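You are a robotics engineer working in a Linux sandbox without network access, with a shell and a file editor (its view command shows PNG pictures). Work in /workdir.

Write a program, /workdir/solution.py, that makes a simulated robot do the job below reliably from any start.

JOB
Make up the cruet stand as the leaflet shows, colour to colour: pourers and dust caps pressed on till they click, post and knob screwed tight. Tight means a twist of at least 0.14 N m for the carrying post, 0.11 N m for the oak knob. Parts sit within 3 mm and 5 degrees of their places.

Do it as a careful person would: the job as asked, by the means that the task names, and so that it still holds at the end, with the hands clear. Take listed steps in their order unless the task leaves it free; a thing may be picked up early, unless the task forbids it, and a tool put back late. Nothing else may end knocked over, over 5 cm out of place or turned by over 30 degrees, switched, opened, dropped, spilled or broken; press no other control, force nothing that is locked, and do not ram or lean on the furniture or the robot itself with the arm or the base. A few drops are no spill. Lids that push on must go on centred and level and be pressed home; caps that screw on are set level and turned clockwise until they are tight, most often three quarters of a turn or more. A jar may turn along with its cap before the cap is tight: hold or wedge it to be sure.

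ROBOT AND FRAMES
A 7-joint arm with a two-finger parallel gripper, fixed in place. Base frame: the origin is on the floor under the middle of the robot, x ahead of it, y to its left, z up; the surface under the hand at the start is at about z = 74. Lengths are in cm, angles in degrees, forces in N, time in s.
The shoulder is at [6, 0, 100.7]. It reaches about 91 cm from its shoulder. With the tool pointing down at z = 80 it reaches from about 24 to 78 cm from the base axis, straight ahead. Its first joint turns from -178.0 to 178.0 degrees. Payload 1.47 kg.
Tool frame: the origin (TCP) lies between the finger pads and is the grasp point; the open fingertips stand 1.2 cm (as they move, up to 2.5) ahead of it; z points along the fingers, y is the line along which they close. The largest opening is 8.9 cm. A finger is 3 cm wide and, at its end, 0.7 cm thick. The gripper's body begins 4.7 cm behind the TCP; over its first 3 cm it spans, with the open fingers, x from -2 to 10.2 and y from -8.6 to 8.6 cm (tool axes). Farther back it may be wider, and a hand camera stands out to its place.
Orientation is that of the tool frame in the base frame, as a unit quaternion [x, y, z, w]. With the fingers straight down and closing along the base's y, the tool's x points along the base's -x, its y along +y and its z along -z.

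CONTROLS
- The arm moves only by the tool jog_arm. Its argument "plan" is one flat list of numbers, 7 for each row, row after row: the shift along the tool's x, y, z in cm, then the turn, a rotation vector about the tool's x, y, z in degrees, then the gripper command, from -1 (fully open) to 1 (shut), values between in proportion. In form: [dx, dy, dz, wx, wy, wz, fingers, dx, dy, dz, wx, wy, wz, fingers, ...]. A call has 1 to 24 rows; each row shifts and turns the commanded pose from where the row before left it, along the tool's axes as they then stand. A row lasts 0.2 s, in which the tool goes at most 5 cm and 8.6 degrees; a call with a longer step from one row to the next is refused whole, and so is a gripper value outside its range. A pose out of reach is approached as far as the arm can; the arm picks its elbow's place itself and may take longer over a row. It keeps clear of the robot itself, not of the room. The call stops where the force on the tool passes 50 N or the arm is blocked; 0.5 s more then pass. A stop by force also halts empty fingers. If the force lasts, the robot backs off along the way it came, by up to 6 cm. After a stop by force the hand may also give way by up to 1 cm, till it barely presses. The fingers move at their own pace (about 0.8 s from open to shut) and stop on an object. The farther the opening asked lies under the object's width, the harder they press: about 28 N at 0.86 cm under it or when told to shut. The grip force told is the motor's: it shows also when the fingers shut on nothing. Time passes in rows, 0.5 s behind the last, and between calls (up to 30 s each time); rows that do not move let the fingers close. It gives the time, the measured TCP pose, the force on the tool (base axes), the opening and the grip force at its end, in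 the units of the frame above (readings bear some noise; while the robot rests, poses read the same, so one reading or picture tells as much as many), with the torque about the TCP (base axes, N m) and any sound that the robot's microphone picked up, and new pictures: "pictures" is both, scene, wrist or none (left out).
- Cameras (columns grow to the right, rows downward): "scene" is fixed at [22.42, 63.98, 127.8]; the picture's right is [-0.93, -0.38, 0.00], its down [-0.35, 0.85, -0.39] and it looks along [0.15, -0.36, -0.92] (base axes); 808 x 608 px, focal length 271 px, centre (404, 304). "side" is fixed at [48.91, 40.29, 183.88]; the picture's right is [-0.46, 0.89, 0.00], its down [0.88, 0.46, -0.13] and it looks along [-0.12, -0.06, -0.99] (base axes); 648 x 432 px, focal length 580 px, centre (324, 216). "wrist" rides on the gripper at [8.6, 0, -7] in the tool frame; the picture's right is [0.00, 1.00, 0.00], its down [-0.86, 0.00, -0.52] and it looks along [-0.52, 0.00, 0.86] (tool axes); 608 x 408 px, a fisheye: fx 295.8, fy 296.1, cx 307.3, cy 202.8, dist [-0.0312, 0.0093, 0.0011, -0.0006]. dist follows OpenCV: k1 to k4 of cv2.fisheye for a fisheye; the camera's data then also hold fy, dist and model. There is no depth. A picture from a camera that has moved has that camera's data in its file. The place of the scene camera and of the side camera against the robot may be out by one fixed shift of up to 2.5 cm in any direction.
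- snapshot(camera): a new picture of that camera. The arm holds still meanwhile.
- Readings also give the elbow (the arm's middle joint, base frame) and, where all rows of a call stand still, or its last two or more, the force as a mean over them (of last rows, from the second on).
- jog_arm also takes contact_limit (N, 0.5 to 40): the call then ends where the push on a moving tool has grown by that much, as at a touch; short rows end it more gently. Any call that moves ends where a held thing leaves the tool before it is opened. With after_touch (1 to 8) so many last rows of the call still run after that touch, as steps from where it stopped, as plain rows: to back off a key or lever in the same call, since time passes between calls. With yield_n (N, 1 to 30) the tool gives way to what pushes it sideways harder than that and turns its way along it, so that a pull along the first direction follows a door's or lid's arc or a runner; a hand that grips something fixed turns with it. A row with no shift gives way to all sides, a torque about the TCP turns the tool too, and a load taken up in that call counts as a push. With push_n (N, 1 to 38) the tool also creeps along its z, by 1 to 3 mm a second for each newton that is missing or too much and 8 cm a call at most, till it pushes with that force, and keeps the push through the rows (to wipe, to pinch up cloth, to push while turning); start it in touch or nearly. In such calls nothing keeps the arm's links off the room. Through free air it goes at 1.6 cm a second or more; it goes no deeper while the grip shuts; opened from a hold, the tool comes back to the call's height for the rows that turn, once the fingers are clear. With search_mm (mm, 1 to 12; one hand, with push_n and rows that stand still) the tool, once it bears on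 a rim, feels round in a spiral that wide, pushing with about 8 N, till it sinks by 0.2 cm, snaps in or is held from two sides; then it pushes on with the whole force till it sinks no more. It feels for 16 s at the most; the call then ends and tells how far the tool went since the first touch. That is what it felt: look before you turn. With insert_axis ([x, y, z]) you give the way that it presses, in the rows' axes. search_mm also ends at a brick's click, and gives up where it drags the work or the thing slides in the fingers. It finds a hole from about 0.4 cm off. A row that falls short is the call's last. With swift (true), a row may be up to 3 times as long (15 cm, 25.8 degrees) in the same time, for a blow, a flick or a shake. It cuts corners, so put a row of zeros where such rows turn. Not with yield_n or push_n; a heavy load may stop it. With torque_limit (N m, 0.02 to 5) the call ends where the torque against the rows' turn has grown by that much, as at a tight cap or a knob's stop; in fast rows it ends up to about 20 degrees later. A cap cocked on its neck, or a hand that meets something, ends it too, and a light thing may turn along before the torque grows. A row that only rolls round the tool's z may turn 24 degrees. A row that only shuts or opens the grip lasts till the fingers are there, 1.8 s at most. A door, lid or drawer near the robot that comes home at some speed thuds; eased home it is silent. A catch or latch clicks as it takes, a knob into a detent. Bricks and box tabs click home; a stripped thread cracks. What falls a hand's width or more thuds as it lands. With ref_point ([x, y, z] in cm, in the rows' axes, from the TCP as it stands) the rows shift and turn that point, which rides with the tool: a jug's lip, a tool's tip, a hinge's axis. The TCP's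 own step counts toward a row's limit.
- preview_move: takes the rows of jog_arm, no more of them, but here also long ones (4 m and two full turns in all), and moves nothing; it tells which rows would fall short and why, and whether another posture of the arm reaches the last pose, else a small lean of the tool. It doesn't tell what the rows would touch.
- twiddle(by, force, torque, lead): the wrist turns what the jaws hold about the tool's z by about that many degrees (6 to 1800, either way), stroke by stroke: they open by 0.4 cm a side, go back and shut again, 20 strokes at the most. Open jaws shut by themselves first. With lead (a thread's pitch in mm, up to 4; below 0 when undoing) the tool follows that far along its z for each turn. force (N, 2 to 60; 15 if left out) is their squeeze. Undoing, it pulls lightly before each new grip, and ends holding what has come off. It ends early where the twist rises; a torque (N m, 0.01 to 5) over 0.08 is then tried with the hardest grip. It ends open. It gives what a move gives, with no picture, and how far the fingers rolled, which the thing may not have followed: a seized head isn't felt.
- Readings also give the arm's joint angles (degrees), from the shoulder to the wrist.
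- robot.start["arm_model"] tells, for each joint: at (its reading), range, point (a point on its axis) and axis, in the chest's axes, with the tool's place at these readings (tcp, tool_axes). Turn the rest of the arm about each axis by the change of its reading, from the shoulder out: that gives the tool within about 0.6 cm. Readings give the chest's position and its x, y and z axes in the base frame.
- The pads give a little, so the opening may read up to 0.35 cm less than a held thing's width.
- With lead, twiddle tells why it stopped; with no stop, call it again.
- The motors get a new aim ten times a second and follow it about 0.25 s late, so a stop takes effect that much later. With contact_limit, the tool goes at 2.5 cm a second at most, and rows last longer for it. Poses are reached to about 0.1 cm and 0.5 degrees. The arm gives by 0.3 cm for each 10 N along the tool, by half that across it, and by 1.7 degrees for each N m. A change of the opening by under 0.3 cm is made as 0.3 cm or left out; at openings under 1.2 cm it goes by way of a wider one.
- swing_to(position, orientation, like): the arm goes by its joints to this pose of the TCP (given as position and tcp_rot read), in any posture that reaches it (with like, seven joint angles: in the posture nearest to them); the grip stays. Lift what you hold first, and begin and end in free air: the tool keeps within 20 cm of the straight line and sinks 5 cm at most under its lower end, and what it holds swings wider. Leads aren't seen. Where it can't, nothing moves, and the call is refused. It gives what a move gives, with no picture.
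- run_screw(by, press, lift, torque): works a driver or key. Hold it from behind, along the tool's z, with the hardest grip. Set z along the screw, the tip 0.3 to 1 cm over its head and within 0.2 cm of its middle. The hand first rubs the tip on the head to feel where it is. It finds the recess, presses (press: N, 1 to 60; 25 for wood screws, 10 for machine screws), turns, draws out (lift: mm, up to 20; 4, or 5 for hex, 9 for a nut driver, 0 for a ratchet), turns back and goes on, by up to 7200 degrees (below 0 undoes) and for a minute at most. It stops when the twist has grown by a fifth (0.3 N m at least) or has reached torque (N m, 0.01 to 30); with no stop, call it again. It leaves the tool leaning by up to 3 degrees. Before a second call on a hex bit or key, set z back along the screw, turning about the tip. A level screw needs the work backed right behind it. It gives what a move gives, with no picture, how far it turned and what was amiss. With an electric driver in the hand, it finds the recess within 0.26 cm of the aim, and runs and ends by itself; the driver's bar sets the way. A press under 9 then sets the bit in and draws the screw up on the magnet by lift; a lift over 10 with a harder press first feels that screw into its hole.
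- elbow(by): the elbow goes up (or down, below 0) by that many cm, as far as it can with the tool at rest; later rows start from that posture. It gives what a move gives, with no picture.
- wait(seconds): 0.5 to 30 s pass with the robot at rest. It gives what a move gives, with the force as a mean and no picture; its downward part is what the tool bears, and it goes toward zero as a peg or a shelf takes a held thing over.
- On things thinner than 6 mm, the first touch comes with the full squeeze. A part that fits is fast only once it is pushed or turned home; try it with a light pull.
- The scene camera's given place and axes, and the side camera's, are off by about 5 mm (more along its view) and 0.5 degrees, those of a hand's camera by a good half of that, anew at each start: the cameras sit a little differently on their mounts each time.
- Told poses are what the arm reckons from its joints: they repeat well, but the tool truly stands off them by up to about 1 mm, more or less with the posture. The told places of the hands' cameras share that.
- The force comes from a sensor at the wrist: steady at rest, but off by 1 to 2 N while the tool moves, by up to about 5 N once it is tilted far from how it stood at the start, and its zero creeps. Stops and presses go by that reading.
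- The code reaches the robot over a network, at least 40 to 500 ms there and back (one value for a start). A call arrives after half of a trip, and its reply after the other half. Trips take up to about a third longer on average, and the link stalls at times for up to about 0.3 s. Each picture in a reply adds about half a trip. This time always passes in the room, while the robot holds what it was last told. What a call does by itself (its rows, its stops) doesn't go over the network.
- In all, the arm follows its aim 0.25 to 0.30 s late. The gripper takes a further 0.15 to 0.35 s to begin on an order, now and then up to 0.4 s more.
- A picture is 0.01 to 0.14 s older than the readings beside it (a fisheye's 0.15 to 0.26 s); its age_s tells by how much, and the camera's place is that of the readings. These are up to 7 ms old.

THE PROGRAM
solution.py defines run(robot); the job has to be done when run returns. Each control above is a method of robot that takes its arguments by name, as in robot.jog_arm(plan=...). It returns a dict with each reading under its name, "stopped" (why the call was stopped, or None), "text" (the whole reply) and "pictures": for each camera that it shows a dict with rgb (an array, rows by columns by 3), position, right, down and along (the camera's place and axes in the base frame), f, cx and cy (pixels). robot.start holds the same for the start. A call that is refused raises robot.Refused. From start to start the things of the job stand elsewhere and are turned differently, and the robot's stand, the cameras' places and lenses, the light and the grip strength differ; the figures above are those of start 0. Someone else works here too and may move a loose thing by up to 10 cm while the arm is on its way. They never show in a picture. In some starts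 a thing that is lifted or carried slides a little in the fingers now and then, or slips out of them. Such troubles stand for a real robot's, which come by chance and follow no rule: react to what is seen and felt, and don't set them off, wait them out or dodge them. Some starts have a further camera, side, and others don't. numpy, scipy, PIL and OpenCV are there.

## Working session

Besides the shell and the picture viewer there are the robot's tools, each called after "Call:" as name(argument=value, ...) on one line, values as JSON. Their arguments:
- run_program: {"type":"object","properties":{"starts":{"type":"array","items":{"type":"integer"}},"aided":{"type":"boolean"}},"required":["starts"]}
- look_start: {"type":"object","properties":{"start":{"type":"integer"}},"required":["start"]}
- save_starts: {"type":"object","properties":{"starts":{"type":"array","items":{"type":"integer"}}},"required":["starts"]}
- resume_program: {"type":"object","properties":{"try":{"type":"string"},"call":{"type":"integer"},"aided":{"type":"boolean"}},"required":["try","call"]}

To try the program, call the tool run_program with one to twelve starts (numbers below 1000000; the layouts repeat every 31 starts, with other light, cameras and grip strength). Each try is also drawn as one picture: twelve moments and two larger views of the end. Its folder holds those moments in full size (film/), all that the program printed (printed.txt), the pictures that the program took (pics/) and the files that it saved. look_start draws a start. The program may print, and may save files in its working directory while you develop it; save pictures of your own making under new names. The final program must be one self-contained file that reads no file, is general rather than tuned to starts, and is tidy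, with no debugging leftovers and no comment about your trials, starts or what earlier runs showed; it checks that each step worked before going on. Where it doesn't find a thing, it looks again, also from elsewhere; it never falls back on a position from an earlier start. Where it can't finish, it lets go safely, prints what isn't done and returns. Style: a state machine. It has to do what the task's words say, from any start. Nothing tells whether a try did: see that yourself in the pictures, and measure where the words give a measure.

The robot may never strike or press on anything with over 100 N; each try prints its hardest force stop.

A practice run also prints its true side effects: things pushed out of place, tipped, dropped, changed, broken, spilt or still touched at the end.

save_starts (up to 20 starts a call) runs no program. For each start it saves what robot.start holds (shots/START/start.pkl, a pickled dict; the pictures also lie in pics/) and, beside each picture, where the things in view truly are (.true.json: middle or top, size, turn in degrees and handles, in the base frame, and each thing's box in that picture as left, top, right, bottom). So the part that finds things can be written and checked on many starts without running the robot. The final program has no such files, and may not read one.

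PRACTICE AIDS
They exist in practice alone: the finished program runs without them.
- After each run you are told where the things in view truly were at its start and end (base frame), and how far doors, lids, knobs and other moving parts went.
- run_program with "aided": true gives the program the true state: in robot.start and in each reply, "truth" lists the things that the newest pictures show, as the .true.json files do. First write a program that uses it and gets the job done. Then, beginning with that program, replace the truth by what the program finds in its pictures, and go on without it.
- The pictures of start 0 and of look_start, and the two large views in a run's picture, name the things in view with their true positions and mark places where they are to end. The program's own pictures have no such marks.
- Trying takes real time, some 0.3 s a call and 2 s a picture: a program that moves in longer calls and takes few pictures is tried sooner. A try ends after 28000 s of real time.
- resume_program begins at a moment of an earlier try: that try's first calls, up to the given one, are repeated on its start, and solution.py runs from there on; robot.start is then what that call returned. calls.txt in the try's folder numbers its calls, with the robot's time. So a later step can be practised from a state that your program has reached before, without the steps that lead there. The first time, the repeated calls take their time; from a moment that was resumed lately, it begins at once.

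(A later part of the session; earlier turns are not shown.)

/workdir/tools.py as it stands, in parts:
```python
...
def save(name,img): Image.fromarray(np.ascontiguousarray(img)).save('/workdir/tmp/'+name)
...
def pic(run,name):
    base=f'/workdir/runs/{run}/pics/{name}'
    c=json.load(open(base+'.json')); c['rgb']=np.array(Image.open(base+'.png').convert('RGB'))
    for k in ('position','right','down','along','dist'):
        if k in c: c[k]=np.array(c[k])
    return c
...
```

```bash
cd /workdir; mkdir -p src; cat > src/a_head.py <<'E'
import itertools
import math

import cv2
import numpy as np
from scipy.spatial.transform import Rotation

# Lengths are in cm, angles in degrees unless a name says otherwise.
TABLE = 74.0
UP = np.array([0.0, 0.0, 1.0])
COLOURS = ("blue", "red", "yellow", "green")


def unit(v):
    return v / np.maximum(np.linalg.norm(v, axis=-1, keepdims=True), 1e-9)


def wrap(angle):
    return (angle + 180.0) % 360.0 - 180.0


def heading(angle):
    return np.array([math.cos(math.radians(angle)), math.sin(math.radians(angle)), 0.0])


def bearing(v):
    return math.degrees(math.atan2(v[1], v[0]))


def turn(vector):
    """The rotation matrix of a rotation vector in degrees."""
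    return cv2.Rodrigues(np.radians(np.asarray(vector, float)))[0]


def at_height(point, z):
    return np.array([point[0], point[1], z], float)


def gap(a, b):
    """The distance between two points as seen from above."""
    return math.hypot(a[0] - b[0], a[1] - b[1])
E
cat > src/b_vision.py <<'E'


# ---------------------------------------------------------------- pictures

# Hue at which a tint begins, is full, begins to fade and ends; least saturation.
TINTS = {
    "red": ((-24, -14, 11, 19), 0.38),
    "wood": ((12, 21, 35, 40), 0.26),
    "yellow": ((34, 39, 56, 66), 0.38),
    "green": ((66, 82, 135, 155), 0.24),
    "blue": ((190, 205, 240, 255), 0.28),
}


class View:
    """A picture of the hand camera, balanced so that the table is white."""

    def __init__(self, picture, fix=np.zeros(6)):
        self.told_axes = np.array([picture[k] for k in ("right", "down", "along")], float).T
        self.told_origin = np.array(picture["position"], float)
        self.focal = np.array([picture["f"], picture.get("fy", picture["f"])], float)
        self.centre = np.array([picture["cx"], picture["cy"]], float)
        self.dist = picture.get("dist") if picture.get("model") == "fisheye" else None
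        self.correct(fix)
        rgb = np.asarray(picture["rgb"], np.float32)[..., :3]
        some = rgb[::4, ::4].reshape(-1, 3)
        high, low = some.max(1), some.min(1)
        pale = some[(high > 90) & (high < 252) & (high - low < 0.27 * high)]
        if len(pale) > 200:
            white = np.median(pale[pale.max(1) >= np.percentile(pale.max(1), 30)], axis=0)
        else:
            white = np.full(3, 200, np.float32)
        self.rgb = cv2.GaussianBlur(rgb / white, (0, 0), 0.6)
        hue, self.saturation, self.value = cv2.split(cv2.cvtColor(self.rgb, cv2.COLOR_RGB2HSV))
        self.hue = (hue + 60) % 360 - 60
        self.maps = {}

    def correct(self, fix):
        """Applies the camera's shift and turn on its mount."""
        self.origin = self.told_origin + self.told_axes @ fix[:3]
        self.axes = self.told_axes @ turn(fix[3:])

    def _bend(self, angle):
        k, s = self.dist, angle * angle
        return 1 + s * (k[0] + s * (k[1] + s * (k[2] + s * k[3])))

    def project(self, points):
        d = (points - self.origin) @ self.axes
        if self.dist is None:
            return self.centre + self.focal * d[..., :2] / np.maximum(d[..., 2:], 1e-3)
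        off = np.maximum(np.hypot(d[..., :1], d[..., 1:2]), 1e-9)
        angle = np.minimum(np.arctan2(off, d[..., 2:]), 1.7)
        return self.centre + self.focal * d[..., :2] * angle * self._bend(angle) / off

    def ray(self, pixels):
        flat = (np.asarray(pixels, float) - self.centre) / self.focal
        if self.dist is None:
            return unit(np.concatenate([flat, np.ones_like(flat[..., :1])], -1)) @ self.axes.T
        angle = bent = np.linalg.norm(flat, axis=-1, keepdims=True)
        for _ in range(5):
            angle = bent / self._bend(angle)
        return np.concatenate([unit(flat) * np.sin(angle), np.cos(angle)], -1) @ self.axes.T

    def hit(self, pixels, z):
        """Where the pixels' rays meet the level z; far away for rays that don't."""
        d = self.ray(pixels)
        return self.origin + d * (self.origin[2] - z) / np.maximum(-d[..., 2:], 1e-3)

    def scale(self, point):
        """Pixels for each cm at a point."""
        return self.focal[0] / np.linalg.norm(point - self.origin)

    def tint(self, name):
        """The saturation of the pixels that have this hue."""
        if name not in self.maps:
            a, b, c, d = TINTS[name][0]
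            window = np.clip(np.minimum((self.hue - a) / (b - a), (d - self.hue) / (d - c)), 0, 1)
            self.maps[name] = self.saturation * window * np.clip((self.value - 0.08) / 0.08, 0, 1)
        return self.maps[name]

    @staticmethod
    def read(image, pixels):
        """Values at an array of pixels with two leading axes; NaN outside the picture."""
        pixels = pixels.astype(np.float32)
        return cv2.remap(image, pixels[..., 0], pixels[..., 1], cv2.INTER_LINEAR, borderValue=(math.nan,) * 3)


class Shape:
    """A round part, by its profile of (radius, height) corners, anticlockwise.

    A profile of two corners is a painted band on a larger body.
    """

    def __init__(self, *profile, count=48):
        self.profile = np.array(profile, float)
        self.painted = len(profile) == 2
        self.middle = self.profile[:, 1].mean()
        self.radius = self.profile[:, 0].max()
        self.around = np.linspace(-math.pi, math.pi, count, endpoint=False)

    def outline(self, eye):
        """Points of the outline seen from eye, with their tangents and outward directions."""
        distance, towards = math.hypot(eye[0], eye[1]), math.atan2(eye[1], eye[0])
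        corners, marks = self.profile, []
        steps = np.roll(corners, -1, 0) - corners
        along = unit(steps)
        normal = along[:, ::-1] * [1, -1]
        offset = normal[:, 1] * (eye[2] - corners[:, 1]) - normal[:, 0] * corners[:, 0]
        facing = normal[:, :1] * distance * np.cos(self.around) + offset[:, None] > 0
        for i, (r, z) in enumerate(corners):
            if self.painted:
                rim, out = facing[0], -along[i]
            else:
                rim, out = facing[i] != facing[i - 1], normal[i] + normal[i - 1]
            if r > 0 and (self.painted or np.dot(along[i], normal[i - 1]) < 0):
                marks += [(a, r, z, 1, 0, 0, *out) for a in self.around[rim]]
            if abs(offset[i]) < abs(normal[i, 0]) * distance and not (self.painted and i) and normal[i, 0] > 0:
                edge = math.acos(-offset[i] / (normal[i, 0] * distance))
                length = np.linalg.norm(steps[i]) * math.sin(math.atan2(distance, abs(eye[2] - z)))
                count = round(length / self.radius * len(self.around) / (2 * math.pi))
                for share, a in itertools.product((np.arange(count) + 0.5) / max(count, 1), (edge, -edge)):
                    marks.append((a, *(corners[i] + share * steps[i]), 0, *along[i], *normal[i]))
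        m = np.array(marks).reshape(-1, 8)
        c, s = np.cos(m[:, 0] + towards), np.sin(m[:, 0] + towards)
        return (np.stack([m[:, 1] * c, m[:, 1] * s, m[:, 2]], 1),
                np.stack([m[:, 4] * c - m[:, 3] * s, m[:, 4] * s + m[:, 3] * c, m[:, 5]], 1),
                np.stack([m[:, 6] * c, m[:, 6] * s, m[:, 7]], 1))


def find_edges(view, shape, tint, origin, axes, reach):
    """Looks across a shape's outline for where its tint ends.

    Gives the outline's points (in the shape's frame), their normals in the picture,
    the edges found, and for each whether it is a true edge and whether it is in the picture.
    """
    points, tangents, outward = shape.outline((view.origin - origin) @ axes)
    if not len(points):
        return points, np.zeros((0, 2)), np.zeros((0, 2)), np.zeros(0, bool), np.zeros(0, bool)
    pixels, ahead, beyond = view.project(np.stack([points, points + 0.01 * tangents, points + 0.01 * outward]) @ axes.T + origin)
    normals = unit((ahead - pixels)[:, ::-1] * [1, -1])
    normals *= np.where(np.sum(normals * (beyond - pixels), 1) < 0, -1, 1)[:, None]
    offsets = np.arange(-reach - 2, reach + 2.1, 0.5)
    values = view.read(view.tint(tint), pixels[:, None] + offsets[:, None] * normals[:, None])
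    shown = np.isfinite(values[:, len(offsets) // 2])
    fall = np.nan_to_num(values[:, :-4] - values[:, 4:])
    offsets = offsets[2:-2]
    best = 2 + np.argmax((fall * np.exp(-0.5 * (offsets / (1.3 * reach)) ** 2))[:, 2:-2], 1)
    rows = np.arange(len(points))[:, None]
    near = best[:, None] + np.arange(-2, 3)
    peak = fall[rows[:, 0], best]
    weight = np.maximum(fall[rows, near] - 0.5 * peak[:, None], 1e-9)
    shift = np.sum(weight * offsets[near], 1) / weight.sum(1)
    least = TINTS[tint][1]
    true = (peak > 0.3 * least) & (np.nan_to_num(values[rows[:, 0], best - 1]) > 0.8 * least)
    return points, normals, pixels + shift[:, None] * normals, true, shown


def settle(scene, start, spread, reaches=(6, 3, 2)):
    """Fits parameters so that the outlines of scene(parameters) lie on the edges in the pictures.

    scene gives a list of (view, shape, tint, origin, axes); spread tells how far each parameter
    may be from its start. Returns the parameters and, for each outline, the share that was found.
    """
    start, spread = np.array(start, float), np.array(spread, float)
    values, free = start.copy(), np.flatnonzero(spread)

    def misses(trial):
        return [np.sum((view.project(e[0] @ axes.T + origin) - e[2]) * e[1], 1)
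                for (view, _, _, origin, axes), e in zip(scene(trial), edges)]

    for reach in reaches:
        edges = [find_edges(*item, reach) for item in scene(values)]
        true = np.concatenate([e[3] for e in edges])
        miss = np.concatenate(misses(values))
        slope = np.stack([(np.concatenate(misses(values + 0.01 * np.eye(len(values))[i])) - miss) / 0.01
                          for i in free], 1) * spread[free]
        step, drift = np.zeros(len(free)), ((values - start)[free] / spread[free])
        for width in np.geomspace(reach, max(0.5, reach / 5), 5):
            weight = 0.5 * true / (1 + ((miss + slope @ step) / width) ** 2) ** 2
            step = -np.linalg.solve(slope.T * weight @ slope + np.eye(len(free)), slope.T * weight @ miss + drift)
        values[free] += step * spread[free]
    found = [np.sum(e[3] & (np.abs(m) < 1.1)) / max(len(m), 1) for m, e in zip(misses(values), edges)]
    return values, np.array(found)
E
cat > dev.py <<'E'
import glob,os
from tools import *
for f in sorted(glob.glob('/workdir/src/[a-z]_*.py')): exec(compile(open(f).read(),f,'exec'))
def wrist(run): return sorted(n[:-4] for n in os.listdir(f'/workdir/runs/{run}/pics') if n.endswith('wrist.png'))
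def crop(items,k=4,pad=14,size=300,reach=3,tintmap=False):
    view=items[0][0]
    E=[find_edges(*it,reach) for it in items]
    Q=[view.project(e[0]@it[4].T+it[3]) for e,it in zip(E,items)]
    A=np.vstack(Q); c=(A.max(0)+A.min(0))/2; h=(A.max(0)-A.min(0)).max()/2+pad; k=size/2/h
    M=np.array([[k,0,size/2-k*c[0]],[0,k,size/2-k*c[1]]])
    src=np.clip(view.rgb*200,0,255).astype(np.uint8) if not tintmap else np.dstack([np.clip(view.tint(items[0][2])*255,0,255).astype(np.uint8)]*3)
    im=cv2.warpAffine(src,M,(size,size),flags=cv2.INTER_CUBIC)
    for e,q in zip(E,Q):
        for p in q: cv2.circle(im,tuple(np.round(p*k+M[:,2]).astype(int)),1,(255,0,255),-1)
        for p in e[2][e[3]]: cv2.circle(im,tuple(np.round(p*k+M[:,2]).astype(int)),1,(0,255,255),-1)
    return im
E
cat > cal.py <<'E'
from dev import *
import time
SG=dict(blue=(1,-1),red=(-1,-1),yellow=(1,1),green=(-1,1))
def calib(run,names,b,geom=False):
    V=[View(pic(run,n)) for n in names]
    def scene(p):
        out=[]; R=turn([0,0,p[2]])
        for v in V:
            v.correct(p[3:9])
            for k,s in SG.items():
                sc=np.diag([p[11]/3.12,p[11]/3.12,1])
                out.append((v,RING,k,np.array([p[0],p[1],p[9]])+R@[s[0]*p[10],s[1]*p[10],0],sc))
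        return out
    t=time.time()
    p,f=settle(scene,[*b,0,0,0,0,0,0,76.8,4.7,3.12],[1,1,3,.5,.5,.5,.5,.5,.5,0,.2*geom,.2*geom],(8,5,3,2,2))
    print(run,p.round(3),f.round(2),time.time()-t)
    it=scene(p)
    o=[]
    for i in it:
        e=find_edges(*i,2); m=np.sum((e[2]-i[0].project(e[0]@i[4].T+i[3]))*e[1],1)/i[0].scale(i[3]); r=np.hypot(e[0][:,0],e[0][:,1])
        o.append([np.median(m[e[3]&(r>3.1)]),np.median(m[e[3]&(r<3.1)]),np.std(m[e[3]])*i[0].scale(i[3])])
    print('outer/inner growth',np.nanmedian(o,0).round(3))
    return p
RING=Shape((3.4,0),(2.85,0))
if __name__=='__main__':
    n=wrist('004_start3')[1:8]
    calib('004_start3',n,[48,9.5,4],True); p=calib('004_start3',n,[48,9.5,4]); np.save('fix3.npy',p[3:9])
    calib('004_start3',n[2::2],[48,9.5,4]);calib('004_start3',n[1::2],[48,9.5,4])
    p=calib('003_start0',['001_wrist','002_wrist','005_wrist','030_wrist','031_wrist','024_wrist'],[35.4,41.6,26]); np.save('fix0.npy',p[3:9])
E
python3 cal.py 2>&1 | grep -v Warn
```

```text
004_start3 [ 4.7963e+01  9.4620e+00  4.0930e+00 -1.7800e-01 -4.0000e-03  8.3100e-01
  5.5000e-02  2.2000e-02 -6.5000e-02  7.6800e+01  4.7070e+00  3.1010e+00] [1.   0.99 0.97 1.   1.   1.   0.99 1.   1.   1.   0.88 1.   0.82 0.89
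 0.75 0.96 1.   1.   0.86 0.94 1.   0.99 0.97 1.   0.39 0.56 0.48 0.4 ] 0.2359788417816162
outer/inner growth [0.001 0.01  0.383]
004_start3 [ 4.7959e+01  9.4550e+00  4.0730e+00 -1.8700e-01  1.4000e-02  8.0700e-01
  7.9000e-02  3.6000e-02 -4.3000e-02  7.6800e+01  4.7000e+00  3.1200e+00] [1.   0.99 0.97 1.   1.   0.99 0.96 1.   0.99 0.98 0.73 1.   0.83 0.8
 0.84 0.9  1.   0.99 0.7  0.74 1.   0.98 0.93 1.   0.57 0.54 0.61 0.57] 0.22861576080322266
outer/inner growth [-0.009  0.02   0.484]
004_start3 [ 4.796e+01  9.437e+00  4.034e+00 -1.630e-01  1.180e-01  7.900e-01
  3.720e-01 -5.400e-02 -1.570e-01  7.680e+01  4.700e+00  3.120e+00] [0.94 0.97 0.7  1.   1.   0.97 0.32 0.58 0.99 0.77 0.78 0.67] 0.09916186332702637
outer/inner growth [-0.005  0.025  0.694]
004_start3 [ 4.7943e+01  9.4490e+00  4.0170e+00 -1.6000e-01 -1.5000e-02  7.6900e-01
  4.5000e-02 -7.3000e-02  3.3000e-02  7.6800e+01  4.7000e+00  3.1200e+00] [1.   1.   0.94 0.97 1.   0.95 0.95 1.   0.98 0.98 0.93 1.  ] 0.10370326042175293
outer/inner growth [-0.007  0.014  0.477]
003_start0 [ 3.5246e+01  4.1393e+01  2.5701e+01  6.7000e-02 -3.0100e-01  8.7000e-02
 -3.1000e-02 -2.7600e-01 -5.9000e-02  7.6800e+01  4.7000e+00  3.1200e+00] [1.   0.97 0.88 0.97 0.75 0.99 0.84 0.85 0.32 0.3  0.57 0.6  0.96 0.84
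 0.56 0.7  0.99 0.96 0.76 1.   1.   0.89 0.83 0.2 ] 0.21592402458190918
outer/inner growth [-0.009  0.042  0.55 ]
```

```bash
cd /workdir && ls && ls runs src && cat src/a_head.py src/b_vision.py
```

```text
cal.py
dev.py
fix0.npy
fix3.npy
lib0.py
pics
runs
shots
solution.py
src
start0
stats.py
tmp
tools.py
runs:
003_start0
004_start3
005_start3
006_start3
007_start1
007_start2
007_start4
007_start5
007_start6
007_start7

src:
a_head.py
b_vision.py
import itertools
import math

import cv2
import numpy as np
from scipy.spatial.transform import Rotation

# Lengths are in cm, angles in degrees unless a name says otherwise.
TABLE = 74.0
UP = np.array([0.0, 0.0, 1.0])
COLOURS = ("blue", "red", "yellow", "green")


def unit(v):
    return v / np.maximum(np.linalg.norm(v, axis=-1, keepdims=True), 1e-9)


def wrap(angle):
    return (angle + 180.0) % 360.0 - 180.0


def heading(angle):
    return np.array([math.cos(math.radians(angle)), math.sin(math.radians(angle)), 0.0])


def bearing(v):
    return math.degrees(math.atan2(v[1], v[0]))


def turn(vector):
    """The rotation matrix of a rotation vector in degrees."""
    return cv2.Rodrigues(np.radians(np.asarray(vector, float)))[0]


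def at_height(point, z):
    return np.array([point[0], point[1], z], float)


def gap(a, b):
    """The distance between two points as seen from above."""
    return math.hypot(a[0] - b[0], a[1] - b[1])


# ---------------------------------------------------------------- pictures

# Hue at which a tint begins, is full, begins to fade and ends; least saturation.
TINTS = {
    "red": ((-24, -14, 11, 19), 0.38),
    "wood": ((12, 21, 35, 40), 0.26),
    "yellow": ((34, 39, 56, 66), 0.38),
    "green": ((66, 82, 135, 155), 0.24),
    "blue": ((190, 205, 240, 255), 0.28),
}


class View:
    """A picture of the hand camera, balanced so that the table is white."""

    def __init__(self, picture, fix=np.zeros(6)):
        self.told_axes = np.array([picture[k] for k in ("right", "down", "along")], float).T
        self.told_origin = np.array(picture["position"], float)
        self.focal = np.array([picture["f"], picture.get("fy", picture["f"])], float)
        self.centre = np.array([picture["cx"], picture["cy"]], float)
        self.dist = picture.get("dist") if picture.get("model") == "fisheye" else None
        self.correct(fix)
        rgb = np.asarray(picture["rgb"], np.float32)[..., :3]
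        some = rgb[::4, ::4].reshape(-1, 3)
        high, low = some.max(1), some.min(1)
        pale = some[(high > 90) & (high < 252) & (high - low < 0.27 * high)]
        if len(pale) > 200:
            white = np.median(pale[pale.max(1) >= np.percentile(pale.max(1), 30)], axis=0)
        else:
            white = np.full(3, 200, np.float32)
        self.rgb = cv2.GaussianBlur(rgb / white, (0, 0), 0.6)
        hue, self.saturation, self.value = cv2.split(cv2.cvtColor(self.rgb, cv2.COLOR_RGB2HSV))
        self.hue = (hue + 60) % 360 - 60
        self.maps = {}

    def correct(self, fix):
        """Applies the camera's shift and turn on its mount."""
        self.origin = self.told_origin + self.told_axes @ fix[:3]
        self.axes = self.told_axes @ turn(fix[3:])

    def _bend(self, angle):
        k, s = self.dist, angle * angle
        return 1 + s * (k[0] + s * (k[1] + s * (k[2] + s * k[3])))

    def project(self, points):
        d = (points - self.origin) @ self.axes
        if self.dist is None:
            return self.centre + self.focal * d[..., :2] / np.maximum(d[..., 2:], 1e-3)
        off = np.maximum(np.hypot(d[..., :1], d[..., 1:2]), 1e-9)
        angle = np.minimum(np.arctan2(off, d[..., 2:]), 1.7)
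        return self.centre + self.focal * d[..., :2] * angle * self._bend(angle) / off

    def ray(self, pixels):
        flat = (np.asarray(pixels, float) - self.centre) / self.focal
        if self.dist is None:
            return unit(np.concatenate([flat, np.ones_like(flat[..., :1])], -1)) @ self.axes.T
        angle = bent = np.linalg.norm(flat, axis=-1, keepdims=True)
        for _ in range(5):
            angle = bent / self._bend(angle)
        return np.concatenate([unit(flat) * np.sin(angle), np.cos(angle)], -1) @ self.axes.T

    def hit(self, pixels, z):
        """Where the pixels' rays meet the level z; far away for rays that don't."""
        d = self.ray(pixels)
        return self.origin + d * (self.origin[2] - z) / np.maximum(-d[..., 2:], 1e-3)

    def scale(self, point):
        """Pixels for each cm at a point."""
        return self.focal[0] / np.linalg.norm(point - self.origin)

    def tint(self, name):
        """The saturation of the pixels that have this hue."""
        if name not in self.maps:
            a, b, c, d = TINTS[name][0]
            window = np.clip(np.minimum((self.hue - a) / (b - a), (d - self.hue) / (d - c)), 0, 1)
            self.maps[name] = self.saturation * window * np.clip((self.value - 0.08) / 0.08, 0, 1)
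        return self.maps[name]

    @staticmethod
    def read(image, pixels):
        """Values at an array of pixels with two leading axes; NaN outside the picture."""
        pixels = pixels.astype(np.float32)
        return cv2.remap(image, pixels[..., 0], pixels[..., 1], cv2.INTER_LINEAR, borderValue=(math.nan,) * 3)


class Shape:
    """A round part, by its profile of (radius, height) corners, anticlockwise.

    A profile of two corners is a painted band on a larger body.
    """

    def __init__(self, *profile, count=48):
        self.profile = np.array(profile, float)
        self.painted = len(profile) == 2
        self.middle = self.profile[:, 1].mean()
        self.radius = self.profile[:, 0].max()
        self.around = np.linspace(-math.pi, math.pi, count, endpoint=False)

    def outline(self, eye):
        """Points of the outline seen from eye, with their tangents and outward directions."""
        distance, towards = math.hypot(eye[0], eye[1]), math.atan2(eye[1], eye[0])
        corners, marks = self.profile, []
        steps = np.roll(corners, -1, 0) - corners
        along = unit(steps)
        normal = along[:, ::-1] * [1, -1]
        offset = normal[:, 1] * (eye[2] - corners[:, 1]) - normal[:, 0] * corners[:, 0]
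        facing = normal[:, :1] * distance * np.cos(self.around) + offset[:, None] > 0
        for i, (r, z) in enumerate(corners):
            if self.painted:
                rim, out = facing[0], -along[i]
            else:
                rim, out = facing[i] != facing[i - 1], normal[i] + normal[i - 1]
            if r > 0 and (self.painted or np.dot(along[i], normal[i - 1]) < 0):
                marks += [(a, r, z, 1, 0, 0, *out) for a in self.around[rim]]
            if abs(offset[i]) < abs(normal[i, 0]) * distance and not (self.painted and i) and normal[i, 0] > 0:
                edge = math.acos(-offset[i] / (normal[i, 0] * distance))
                length = np.linalg.norm(steps[i]) * math.sin(math.atan2(distance, abs(eye[2] - z)))
                count = round(length / self.radius * len(self.around) / (2 * math.pi))
                for share, a in itertools.product((np.arange(count) + 0.5) / max(count, 1), (edge, -edge)):
                    marks.append((a, *(corners[i] + share * steps[i]), 0, *along[i], *normal[i]))
        m = np.array(marks).reshape(-1, 8)
        c, s = np.cos(m[:, 0] + towards), np.sin(m[:, 0] + towards)
        return (np.stack([m[:, 1] * c, m[:, 1] * s, m[:, 2]], 1),
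                np.stack([m[:, 4] * c - m[:, 3] * s, m[:, 4] * s + m[:, 3] * c, m[:, 5]], 1),
                np.stack([m[:, 6] * c, m[:, 6] * s, m[:, 7]], 1))


def find_edges(view, shape, tint, origin, axes, reach):
    """Looks across a shape's outline for where its tint ends.

    Gives the outline's points (in the shape's frame), their normals in the picture,
    the edges found, and for each whether it is a true edge and whether it is in the picture.
    """
    points, tangents, outward = shape.outline((view.origin - origin) @ axes)
    if not len(points):
        return points, np.zeros((0, 2)), np.zeros((0, 2)), np.zeros(0, bool), np.zeros(0, bool)
    pixels, ahead, beyond = view.project(np.stack([points, points + 0.01 * tangents, points + 0.01 * outward]) @ axes.T + origin)
    normals = unit((ahead - pixels)[:, ::-1] * [1, -1])
    normals *= np.where(np.sum(normals * (beyond - pixels), 1) < 0, -1, 1)[:, None]
    offsets = np.arange(-reach - 2, reach + 2.1, 0.5)
    values = view.read(view.tint(tint), pixels[:, None] + offsets[:, None] * normals[:, None])
    shown = np.isfinite(values[:, len(offsets) // 2])
    fall = np.nan_to_num(values[:, :-4] - values[:, 4:])
    offsets = offsets[2:-2]
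    best = 2 + np.argmax((fall * np.exp(-0.5 * (offsets / (1.3 * reach)) ** 2))[:, 2:-2], 1)
    rows = np.arange(len(points))[:, None]
    near = best[:, None] + np.arange(-2, 3)
    peak = fall[rows[:, 0], best]
    weight = np.maximum(fall[rows, near] - 0.5 * peak[:, None], 1e-9)
    shift = np.sum(weight * offsets[near], 1) / weight.sum(1)
    least = TINTS[tint][1]
    true = (peak > 0.3 * least) & (np.nan_to_num(values[rows[:, 0], best - 1]) > 0.8 * least)
    return points, normals, pixels + shift[:, None] * normals, true, shown


def settle(scene, start, spread, reaches=(6, 3, 2)):
    """Fits parameters so that the outlines of scene(parameters) lie on the edges in the pictures.

    scene gives a list of (view, shape, tint, origin, axes); spread tells how far each parameter
    may be from its start. Returns the parameters and, for each outline, the share that was found.
    """
    start, spread = np.array(start, float), np.array(spread, float)
    values, free = start.copy(), np.flatnonzero(spread)

    def misses(trial):
        return [np.sum((view.project(e[0] @ axes.T + origin) - e[2]) * e[1], 1)
                for (view, _, _, origin, axes), e in zip(scene(trial), edges)]

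    for reach in reaches:
        edges = [find_edges(*item, reach) for item in scene(values)]
        true = np.concatenate([e[3] for e in edges])
        miss = np.concatenate(misses(values))
        slope = np.stack([(np.concatenate(misses(values + 0.01 * np.eye(len(values))[i])) - miss) / 0.01
                          for i in free], 1) * spread[free]
        step, drift = np.zeros(len(free)), ((values - start)[free] / spread[free])
        for width in np.geomspace(reach, max(0.5, reach / 5), 5):
            weight = 0.5 * true / (1 + ((miss + slope @ step) / width) ** 2) ** 2
            step = -np.linalg.solve(slope.T * weight @ slope + np.eye(len(free)), slope.T * weight @ miss + drift)
        values[free] += step * spread[free]
    found = [np.sum(e[3] & (np.abs(m) < 1.1)) / max(len(m), 1) for m, e in zip(misses(values), edges)]
    return values, np.array(found)
```

```bash
cd /workdir && cat tools.py dev.py cal.py lib0.py && cat solution.py
```

```text
import pickle, json, glob, numpy as np, cv2
from PIL import Image
def load(s):
    return pickle.load(open(f'/workdir/shots/{s}/start.pkl','rb'))
def truth(s):
    out=[]
    for f in glob.glob(f'/workdir/shots/{s}/pics/*.true.json'):
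        for t in json.load(open(f))['things']:
            if not any(t['name']==o['name'] and t['centre']==o['centre'] for o in out): out.append(t)
    return out
def save(name,img): Image.fromarray(np.ascontiguousarray(img)).save('/workdir/tmp/'+name)
def sheet(imgs,cols,size=None):
    if size is None: size=(max(i.shape[1] for i in imgs),max(i.shape[0] for i in imgs))
    rows=(len(imgs)+cols-1)//cols
    S=np.zeros((rows*size[1],cols*size[0],3),np.uint8)
    for k,i in enumerate(imgs):
        f=min(size[0]/i.shape[1],size[1]/i.shape[0])
        j=cv2.resize(i,(int(i.shape[1]*f),int(i.shape[0]*f)),interpolation=cv2.INTER_AREA if f<1 else cv2.INTER_CUBIC)
        S[(k//cols)*size[1]:(k//cols)*size[1]+j.shape[0],(k%cols)*size[0]:(k%cols)*size[0]+j.shape[1]]=j
    return S
def proj(cam,P):
    P=np.asarray(P,float); d=P-np.asarray(cam['position'])
    x=d@np.asarray(cam['right']); y=d@np.asarray(cam['down']); z=d@np.asarray(cam['along'])
    if cam.get('model')=='fisheye':
        r=np.hypot(x,y); th=np.arctan2(r,z); k=cam['dist']
        td=th*(1+k[0]*th**2+k[1]*th**4+k[2]*th**6+k[3]*th**8); s=td/np.maximum(r,1e-9)
        return np.stack([cam['cx']+cam['f']*x*s,cam['cy']+cam['fy']*y*s],-1)
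    z=np.where(z>1e-3,z,1e-3)
    return np.stack([cam['cx']+cam['f']*x/z,cam['cy']+cam['f']*y/z],-1)
def ortho(cam,c,ang,w,h,res,z=74):
    u,v=np.meshgrid((np.arange(w)-w/2)*res,(h/2-np.arange(h))*res)
    ca,sa=np.cos(ang),np.sin(ang)
    P=np.stack([c[0]+ca*u-sa*v,c[1]+sa*u+ca*v,np.full_like(u,z)],-1)
    q=proj(cam,P).astype(np.float32)
    return cv2.remap(cam['rgb'],q[...,0],q[...,1],cv2.INTER_CUBIC)
def pic(run,name):
    base=f'/workdir/runs/{run}/pics/{name}'
    c=json.load(open(base+'.json')); c['rgb']=np.array(Image.open(base+'.png').convert('RGB'))
    for k in ('position','right','down','along','dist'):
        if k in c: c[k]=np.array(c[k])
    return c
def label(im,t):
    im=im.copy(); cv2.putText(im,str(t),(5,20),0,0.6,(255,0,255),2); return im
def elevation(cam,c,z0,z1,w,res,grid=1.0):
    """picture on the vertical plane through c that faces the camera, with a grid"""
    d=np.array(c[:2])-cam['position'][:2]; d/=np.linalg.norm(d); t=np.array([-d[1],d[0]])
    u,v=np.meshgrid(np.arange(-w,w,res),np.arange(z1,z0,-res))
    P=np.stack([c[0]-t[0]*u,c[1]-t[1]*u,v],-1)
    q=proj(cam,P).astype(np.float32)
    im=cv2.remap(cam['rgb'],q[...,0],q[...,1],cv2.INTER_CUBIC)
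    for z in np.arange(np.ceil(z0),z1,grid):
        y=min(int((z1-z)/res),im.shape[0]-1); im[y,::4]=(255,0,255); cv2.putText(im,f'{z:.0f}',(2,y-2),0,0.45,(0,0,255),1)
    for x in np.arange(-np.floor(w),w,grid):
        xx=min(int((x+w)/res),im.shape[1]-1); im[::4,xx]=(255,0,255)
    return im
def ray(cam,uv):
    uv=np.asarray(uv,float)
    x=(uv[...,0]-cam['cx'])/cam['f']; y=(uv[...,1]-cam['cy'])/cam.get('fy',cam['f'])
    if cam.get('model')=='fisheye':
        td=np.hypot(x,y); th=td.copy(); k=cam['dist']
        for _ in range(6): th=td/(1+k[0]*th**2+k[1]*th**4+k[2]*th**6+k[3]*th**8)
        s=np.sin(th)/np.maximum(td,1e-9); d=np.stack([x*s,y*s,np.cos(th)],-1)
    else: d=np.stack([x,y,np.ones_like(x)],-1)
    return d@np.stack([cam['right'],cam['down'],cam['along']])
def hit(cam,uv,z):
    d=ray(cam,uv); return cam['position']+d*((z-cam['position'][2])/d[...,2])[...,None]
import glob,os
from tools import *
for f in sorted(glob.glob('/workdir/src/[a-z]_*.py')): exec(compile(open(f).read(),f,'exec'))
def wrist(run): return sorted(n[:-4] for n in os.listdir(f'/workdir/runs/{run}/pics') if n.endswith('wrist.png'))
def crop(items,k=4,pad=14,size=300,reach=3,tintmap=False):
    view=items[0][0]
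    E=[find_edges(*it,reach) for it in items]
    Q=[view.project(e[0]@it[4].T+it[3]) for e,it in zip(E,items)]
    A=np.vstack(Q); c=(A.max(0)+A.min(0))/2; h=(A.max(0)-A.min(0)).max()/2+pad; k=size/2/h
    M=np.array([[k,0,size/2-k*c[0]],[0,k,size/2-k*c[1]]])
    src=np.clip(view.rgb*200,0,255).astype(np.uint8) if not tintmap else np.dstack([np.clip(view.tint(items[0][2])*255,0,255).astype(np.uint8)]*3)
    im=cv2.warpAffine(src,M,(size,size),flags=cv2.INTER_CUBIC)
    for e,q in zip(E,Q):
        for p in q: cv2.circle(im,tuple(np.round(p*k+M[:,2]).astype(int)),1,(255,0,255),-1)
        for p in e[2][e[3]]: cv2.circle(im,tuple(np.round(p*k+M[:,2]).astype(int)),1,(0,255,255),-1)
    return im
from dev import *
import time
SG=dict(blue=(1,-1),red=(-1,-1),yellow=(1,1),green=(-1,1))
def calib(run,names,b,geom=False):
    V=[View(pic(run,n)) for n in names]
    def scene(p):
        out=[]; R=turn([0,0,p[2]])
        for v in V:
            v.correct(p[3:9])
            for k,s in SG.items():
                sc=np.diag([p[11]/3.12,p[11]/3.12,1])
                out.append((v,RING,k,np.array([p[0],p[1],p[9]])+R@[s[0]*p[10],s[1]*p[10],0],sc))
        return out
    t=time.time()
    p,f=settle(scene,[*b,0,0,0,0,0,0,76.8,4.7,3.12],[1,1,3,.5,.5,.5,.5,.5,.5,0,.2*geom,.2*geom],(8,5,3,2,2))
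    print(run,p.round(3),f.round(2),time.time()-t)
    it=scene(p)
    o=[]
    for i in it:
        e=find_edges(*i,2); m=np.sum((e[2]-i[0].project(e[0]@i[4].T+i[3]))*e[1],1)/i[0].scale(i[3]); r=np.hypot(e[0][:,0],e[0][:,1])
        o.append([np.median(m[e[3]&(r>3.1)]),np.median(m[e[3]&(r<3.1)]),np.std(m[e[3]])*i[0].scale(i[3])])
    print('outer/inner growth',np.nanmedian(o,0).round(3))
    return p
RING=Shape((3.4,0),(2.85,0))
if __name__=='__main__':
    n=wrist('004_start3')[1:8]
    calib('004_start3',n,[48,9.5,4],True); p=calib('004_start3',n,[48,9.5,4]); np.save('fix3.npy',p[3:9])
    calib('004_start3',n[2::2],[48,9.5,4]);calib('004_start3',n[1::2],[48,9.5,4])
    p=calib('003_start0',['001_wrist','002_wrist','005_wrist','030_wrist','031_wrist','024_wrist'],[35.4,41.6,26]); np.save('fix0.npy',p[3:9])
import numpy as np, math, time, pickle
from scipy.spatial.transform import Rotation as Rot
SH=np.array([6.0,0,100.7])
def az(p): return math.degrees(math.atan2(p[1]-SH[1],p[0]-SH[0]))
def wrap(a): return (a+180)%360-180
def att(p,twist,lean=0.0):
    t=math.radians(az(p)); a=t-math.radians(twist)
    x=np.array([math.cos(a),math.sin(a),0]); z=np.array([0,0,-1.0]); R=np.stack([x,np.cross(z,x),z],1)
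    return Rot.from_rotvec(math.radians(lean)*np.array([math.sin(t),-math.cos(t),0])).as_matrix()@R
def gr(w): return float(np.clip(1-2*w/8.88,-1,1))
def brief(o):
    return {k:v for k,v in o.items() if not k.startswith('stopped') and k not in('truth','pictures','text','stopped','joint angles','chest position','chest axes','elbow',"joints allow a turn about the tool's z of",'tcp_rot')}
class Arm:
    def __init__(s,robot):
        s.r=robot; s.grip=-1; s.take(robot.start); s.sync(); s.lean=0; s.twist=wrap(az(s.p)-math.degrees(math.atan2(s.R[1,0],s.R[0,0])))
        if abs(s.twist-s.q[6])>180: s.twist+=360*np.sign(s.q[6])
    def take(s,o):
        s.o=o; s.p=np.array(o['position'],float); s.R=Rot.from_quat(o['tcp_rot']).as_matrix(); s.q=np.array(o['joint angles']); return o
    def sync(s): s.cp,s.cR=s.p.copy(),s.R.copy()
    def run(s,rows,**kw):
        pics=kw.pop('pictures',None)
        while rows:
            k=dict(kw)
            if len(rows)<=24 and pics: k['pictures']=pics
            o=s.take(s.r.jog_arm(plan=[float(v) for r in rows[:24] for v in r],**k)); rows=rows[24:]
            if o['stopped']: print('STOP',o['stopped'][:90]); break
        return s.o
    def move(s,p,twist=None,lean=None,step=4.5,turn=7,quiet=False,**kw):
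        p=np.array(p,float); twist=s.twist if twist is None else twist; lean=s.lean if lean is None else lean
        n=max(1,math.ceil(np.linalg.norm(p-s.p)/step),math.ceil((abs(twist-s.twist)+abs(lean-s.lean)+1.5*abs(wrap(az(p)-az(s.p))))/turn))
        rows=[];p0,R0=s.cp,s.cR
        for i in range(1,n+1):
            pi=s.cp+(p-s.cp)*i/n; Ri=att(pi,s.twist+(twist-s.twist)*i/n,s.lean+(lean-s.lean)*i/n)
            rows.append([*(R0.T@(pi-p0)),*Rot.from_matrix(R0.T@Ri).as_rotvec(degrees=True),s.grip]); p0,R0=pi,Ri
        s.twist,s.lean=twist,lean
        o=s.run(rows,**kw)
        s.cp,s.cR=p0,R0
        if o['stopped']: s.cp=s.cp.copy(); s.cp[2]=s.p[2]
        if not quiet: print('move',np.round(p,2),'err',np.round(s.p-p,2),np.round(Rot.from_matrix(s.R@R0.T).as_rotvec(degrees=True),2),'q',s.q,'F',o['ft_force'],'t',o['time'],'w',o['width'])
        return o
    def fingers(s,g,**kw):
        s.grip=g; o=s.run([[0,0,0,0,0,0,g]],**kw); print('fingers',g,o['width'],o['gripper_force'],o['ft_force'],s.p); return o
    def truth(s,name,o=None):
        o=o or s.r.snapshot(camera='scene')
        for t in o['truth']:
            if name in t['name']: print('   truth',t['name'],t['centre'],t['yaw'],t['tilt'],t['foot_top_z'])
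import numpy as np, math, time, pickle
from scipy.spatial.transform import Rotation as Rot
SH=np.array([6.0,0,100.7])
def az(p): return math.degrees(math.atan2(p[1]-SH[1],p[0]-SH[0]))
def wrap(a): return (a+180)%360-180
def att(p,twist,lean=0.0):
    t=math.radians(az(p)); a=t-math.radians(twist)
    x=np.array([math.cos(a),math.sin(a),0]); z=np.array([0,0,-1.0]); R=np.stack([x,np.cross(z,x),z],1)
    return Rot.from_rotvec(math.radians(lean)*np.array([math.sin(t),-math.cos(t),0])).as_matrix()@R
def gr(w): return float(np.clip(1-2*w/8.88,-1,1))
def brief(o):
    return {k:v for k,v in o.items() if not k.startswith('stopped') and k not in('truth','pictures','text','stopped','joint angles','chest position','chest axes','elbow',"joints allow a turn about the tool's z of",'tcp_rot')}
class Arm:
    def __init__(s,robot):
        s.r=robot; s.grip=-1; s.take(robot.start); s.sync(); s.lean=0; s.twist=wrap(az(s.p)-math.degrees(math.atan2(s.R[1,0],s.R[0,0])))
        if abs(s.twist-s.q[6])>180: s.twist+=360*np.sign(s.q[6])
    def take(s,o):
        s.o=o; s.p=np.array(o['position'],float); s.R=Rot.from_quat(o['tcp_rot']).as_matrix(); s.q=np.array(o['joint angles']); return o
    def sync(s): s.cp,s.cR=s.p.copy(),s.R.copy()
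    def run(s,rows,**kw):
        pics=kw.pop('pictures',None)
        while rows:
            k=dict(kw)
            if len(rows)<=24 and pics: k['pictures']=pics
            o=s.take(s.r.jog_arm(plan=[float(v) for r in rows[:24] for v in r],**k)); rows=rows[24:]
            if o['stopped']: print('STOP',o['stopped'][:90]); break
        return s.o
    def move(s,p,twist=None,lean=None,step=4.5,turn=7,quiet=False,**kw):
        p=np.array(p,float); twist=s.twist if twist is None else twist; lean=s.lean if lean is None else lean
        n=max(1,math.ceil(np.linalg.norm(p-s.p)/step),math.ceil((abs(twist-s.twist)+abs(lean-s.lean)+1.5*abs(wrap(az(p)-az(s.p))))/turn))
        rows=[];p0,R0=s.cp,s.cR
        for i in range(1,n+1):
            pi=s.cp+(p-s.cp)*i/n; Ri=att(pi,s.twist+(twist-s.twist)*i/n,s.lean+(lean-s.lean)*i/n)
            rows.append([*(R0.T@(pi-p0)),*Rot.from_matrix(R0.T@Ri).as_rotvec(degrees=True),s.grip]); p0,R0=pi,Ri
        s.twist,s.lean=twist,lean
        o=s.run(rows,**kw)
        s.cp,s.cR=p0,R0
        if o['stopped']: s.cp=s.cp.copy(); s.cp[2]=s.p[2]
        if not quiet: print('move',np.round(p,2),'err',np.round(s.p-p,2),np.round(Rot.from_matrix(s.R@R0.T).as_rotvec(degrees=True),2),'q',s.q,'F',o['ft_force'],'t',o['time'],'w',o['width'])
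        return o
    def fingers(s,g,**kw):
        s.grip=g; o=s.run([[0,0,0,0,0,0,g]],**kw); print('fingers',g,o['width'],o['gripper_force'],o['ft_force'],s.p); return o
    def truth(s,name,o=None):
        o=o or s.r.snapshot(camera='scene')
        for t in o['truth']:
            if name in t['name']: print('   truth',t['name'],t['centre'],t['yaw'],t['tilt'],t['foot_top_z'])
def run(robot):
    a=Arm(robot)
    T0=robot.start['truth']
    def cur(): return robot.snapshot(camera='scene')['truth']
    def near(T,name,p):
        L=[t for t in T if t['name']==name]
        return min(L,key=lambda t:np.linalg.norm(np.array(t['centre'])-p)) if L else None
    def rad(t): return math.hypot(t['centre'][0]-6,t['centre'][1])
    def room(t): return min(np.hypot(*(np.array(t['centre'])-u['centre'])[:2])-u['size'][0]/2 for u in T0 if u is not t and u['foot_top_z'][1]>78)
    b=np.array([t['centre'] for t in T0 if 'base' in t['name']][0])
    def polar(an,r,z): return np.array([6+r*math.cos(math.radians(an)),r*math.sin(math.radians(an)),z])
    a.move(polar(az(a.p),36,112),quiet=True)
    a.move(polar(az(b),40,112),0,quiet=True,pictures='wrist')
    o=a.take(robot.elbow(by=15)); print('elbow',o['joint angles'],o['time'])
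    for da in (-55,-25,25,55):
        a.move(polar(az(b)+da,42,112),0,quiet=True,pictures='wrist')
    for kind,z,w,g in (('cruet',88.2,4.5,1),('collar',76.6,5.5,1),('cruet',88.2,4.5,1),('cap',77.1,3.5,1)):
        L=[t for t in T0 if kind in t['name'] and 33<rad(t)<62]
        if not L: continue
        t=max(L,key=room); c=np.array(t['centre']); a.grip=gr(w)
        a.move([*c[:2],108],0,quiet=True)
        a.move([*c[:2],z+7],0,quiet=True,pictures='wrist')
        t=near(a.o['truth'],t['name'],c)
        if t is None: continue
        if np.abs(np.array(t['centre'])-c).max()>0.3: print('MOVED',t['name'],c,t['centre'],a.o['time'])
        c=np.array(t['centre'])
        a.move([*c[:2],z+7],0,quiet=True)
        a.move([*c[:2],z],0,quiet=True)
        o=a.fingers(g)
        out=[]
        d=np.array([6,0])-c[:2]; d=d/np.linalg.norm(d)*1.5
        for p in ([*c[:2],z+2],[*c[:2],z+12],[*c[:2],z+25],[*(c[:2]+8*d),z+25],[*c[:2],z+25],[*(c[:2]+8*d),z+25],[*c[:2],z+25],[*c[:2],z+2]):
            o=a.move(p,0,quiet=True)
            u=near(o['truth'],t['name'],a.p)
            if u: out.append((np.round(a.R.T@(np.array(u['centre'])-a.p),1).tolist(),u['tilt'],o['width'],o.get('heard')))
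            if o['stopped']: print(brief(o)); break
        print(t['name'],o['time'],*[x if i==0 or x[1:]!=out[i-1][1:] or np.abs(np.subtract(x[0],out[i-1][0])).max()>0.15 else '=' for i,x in enumerate(out)])
        o=a.run([[0,0,0,0,0,0,a.grip]],pictures='wrist')
        if o['width']>0.5: a.move([*c[:2],z-0.5],0,quiet=True,step=0.3,contact_limit=3)
        a.fingers(gr(w)); a.sync()
        a.move([*a.p[:2],108],0,quiet=True,pictures='wrist')
        u=near(a.o['truth'],t['name'],c); print('  end',u and (np.round(np.array(u['centre'])-c,1),u['tilt']))
```

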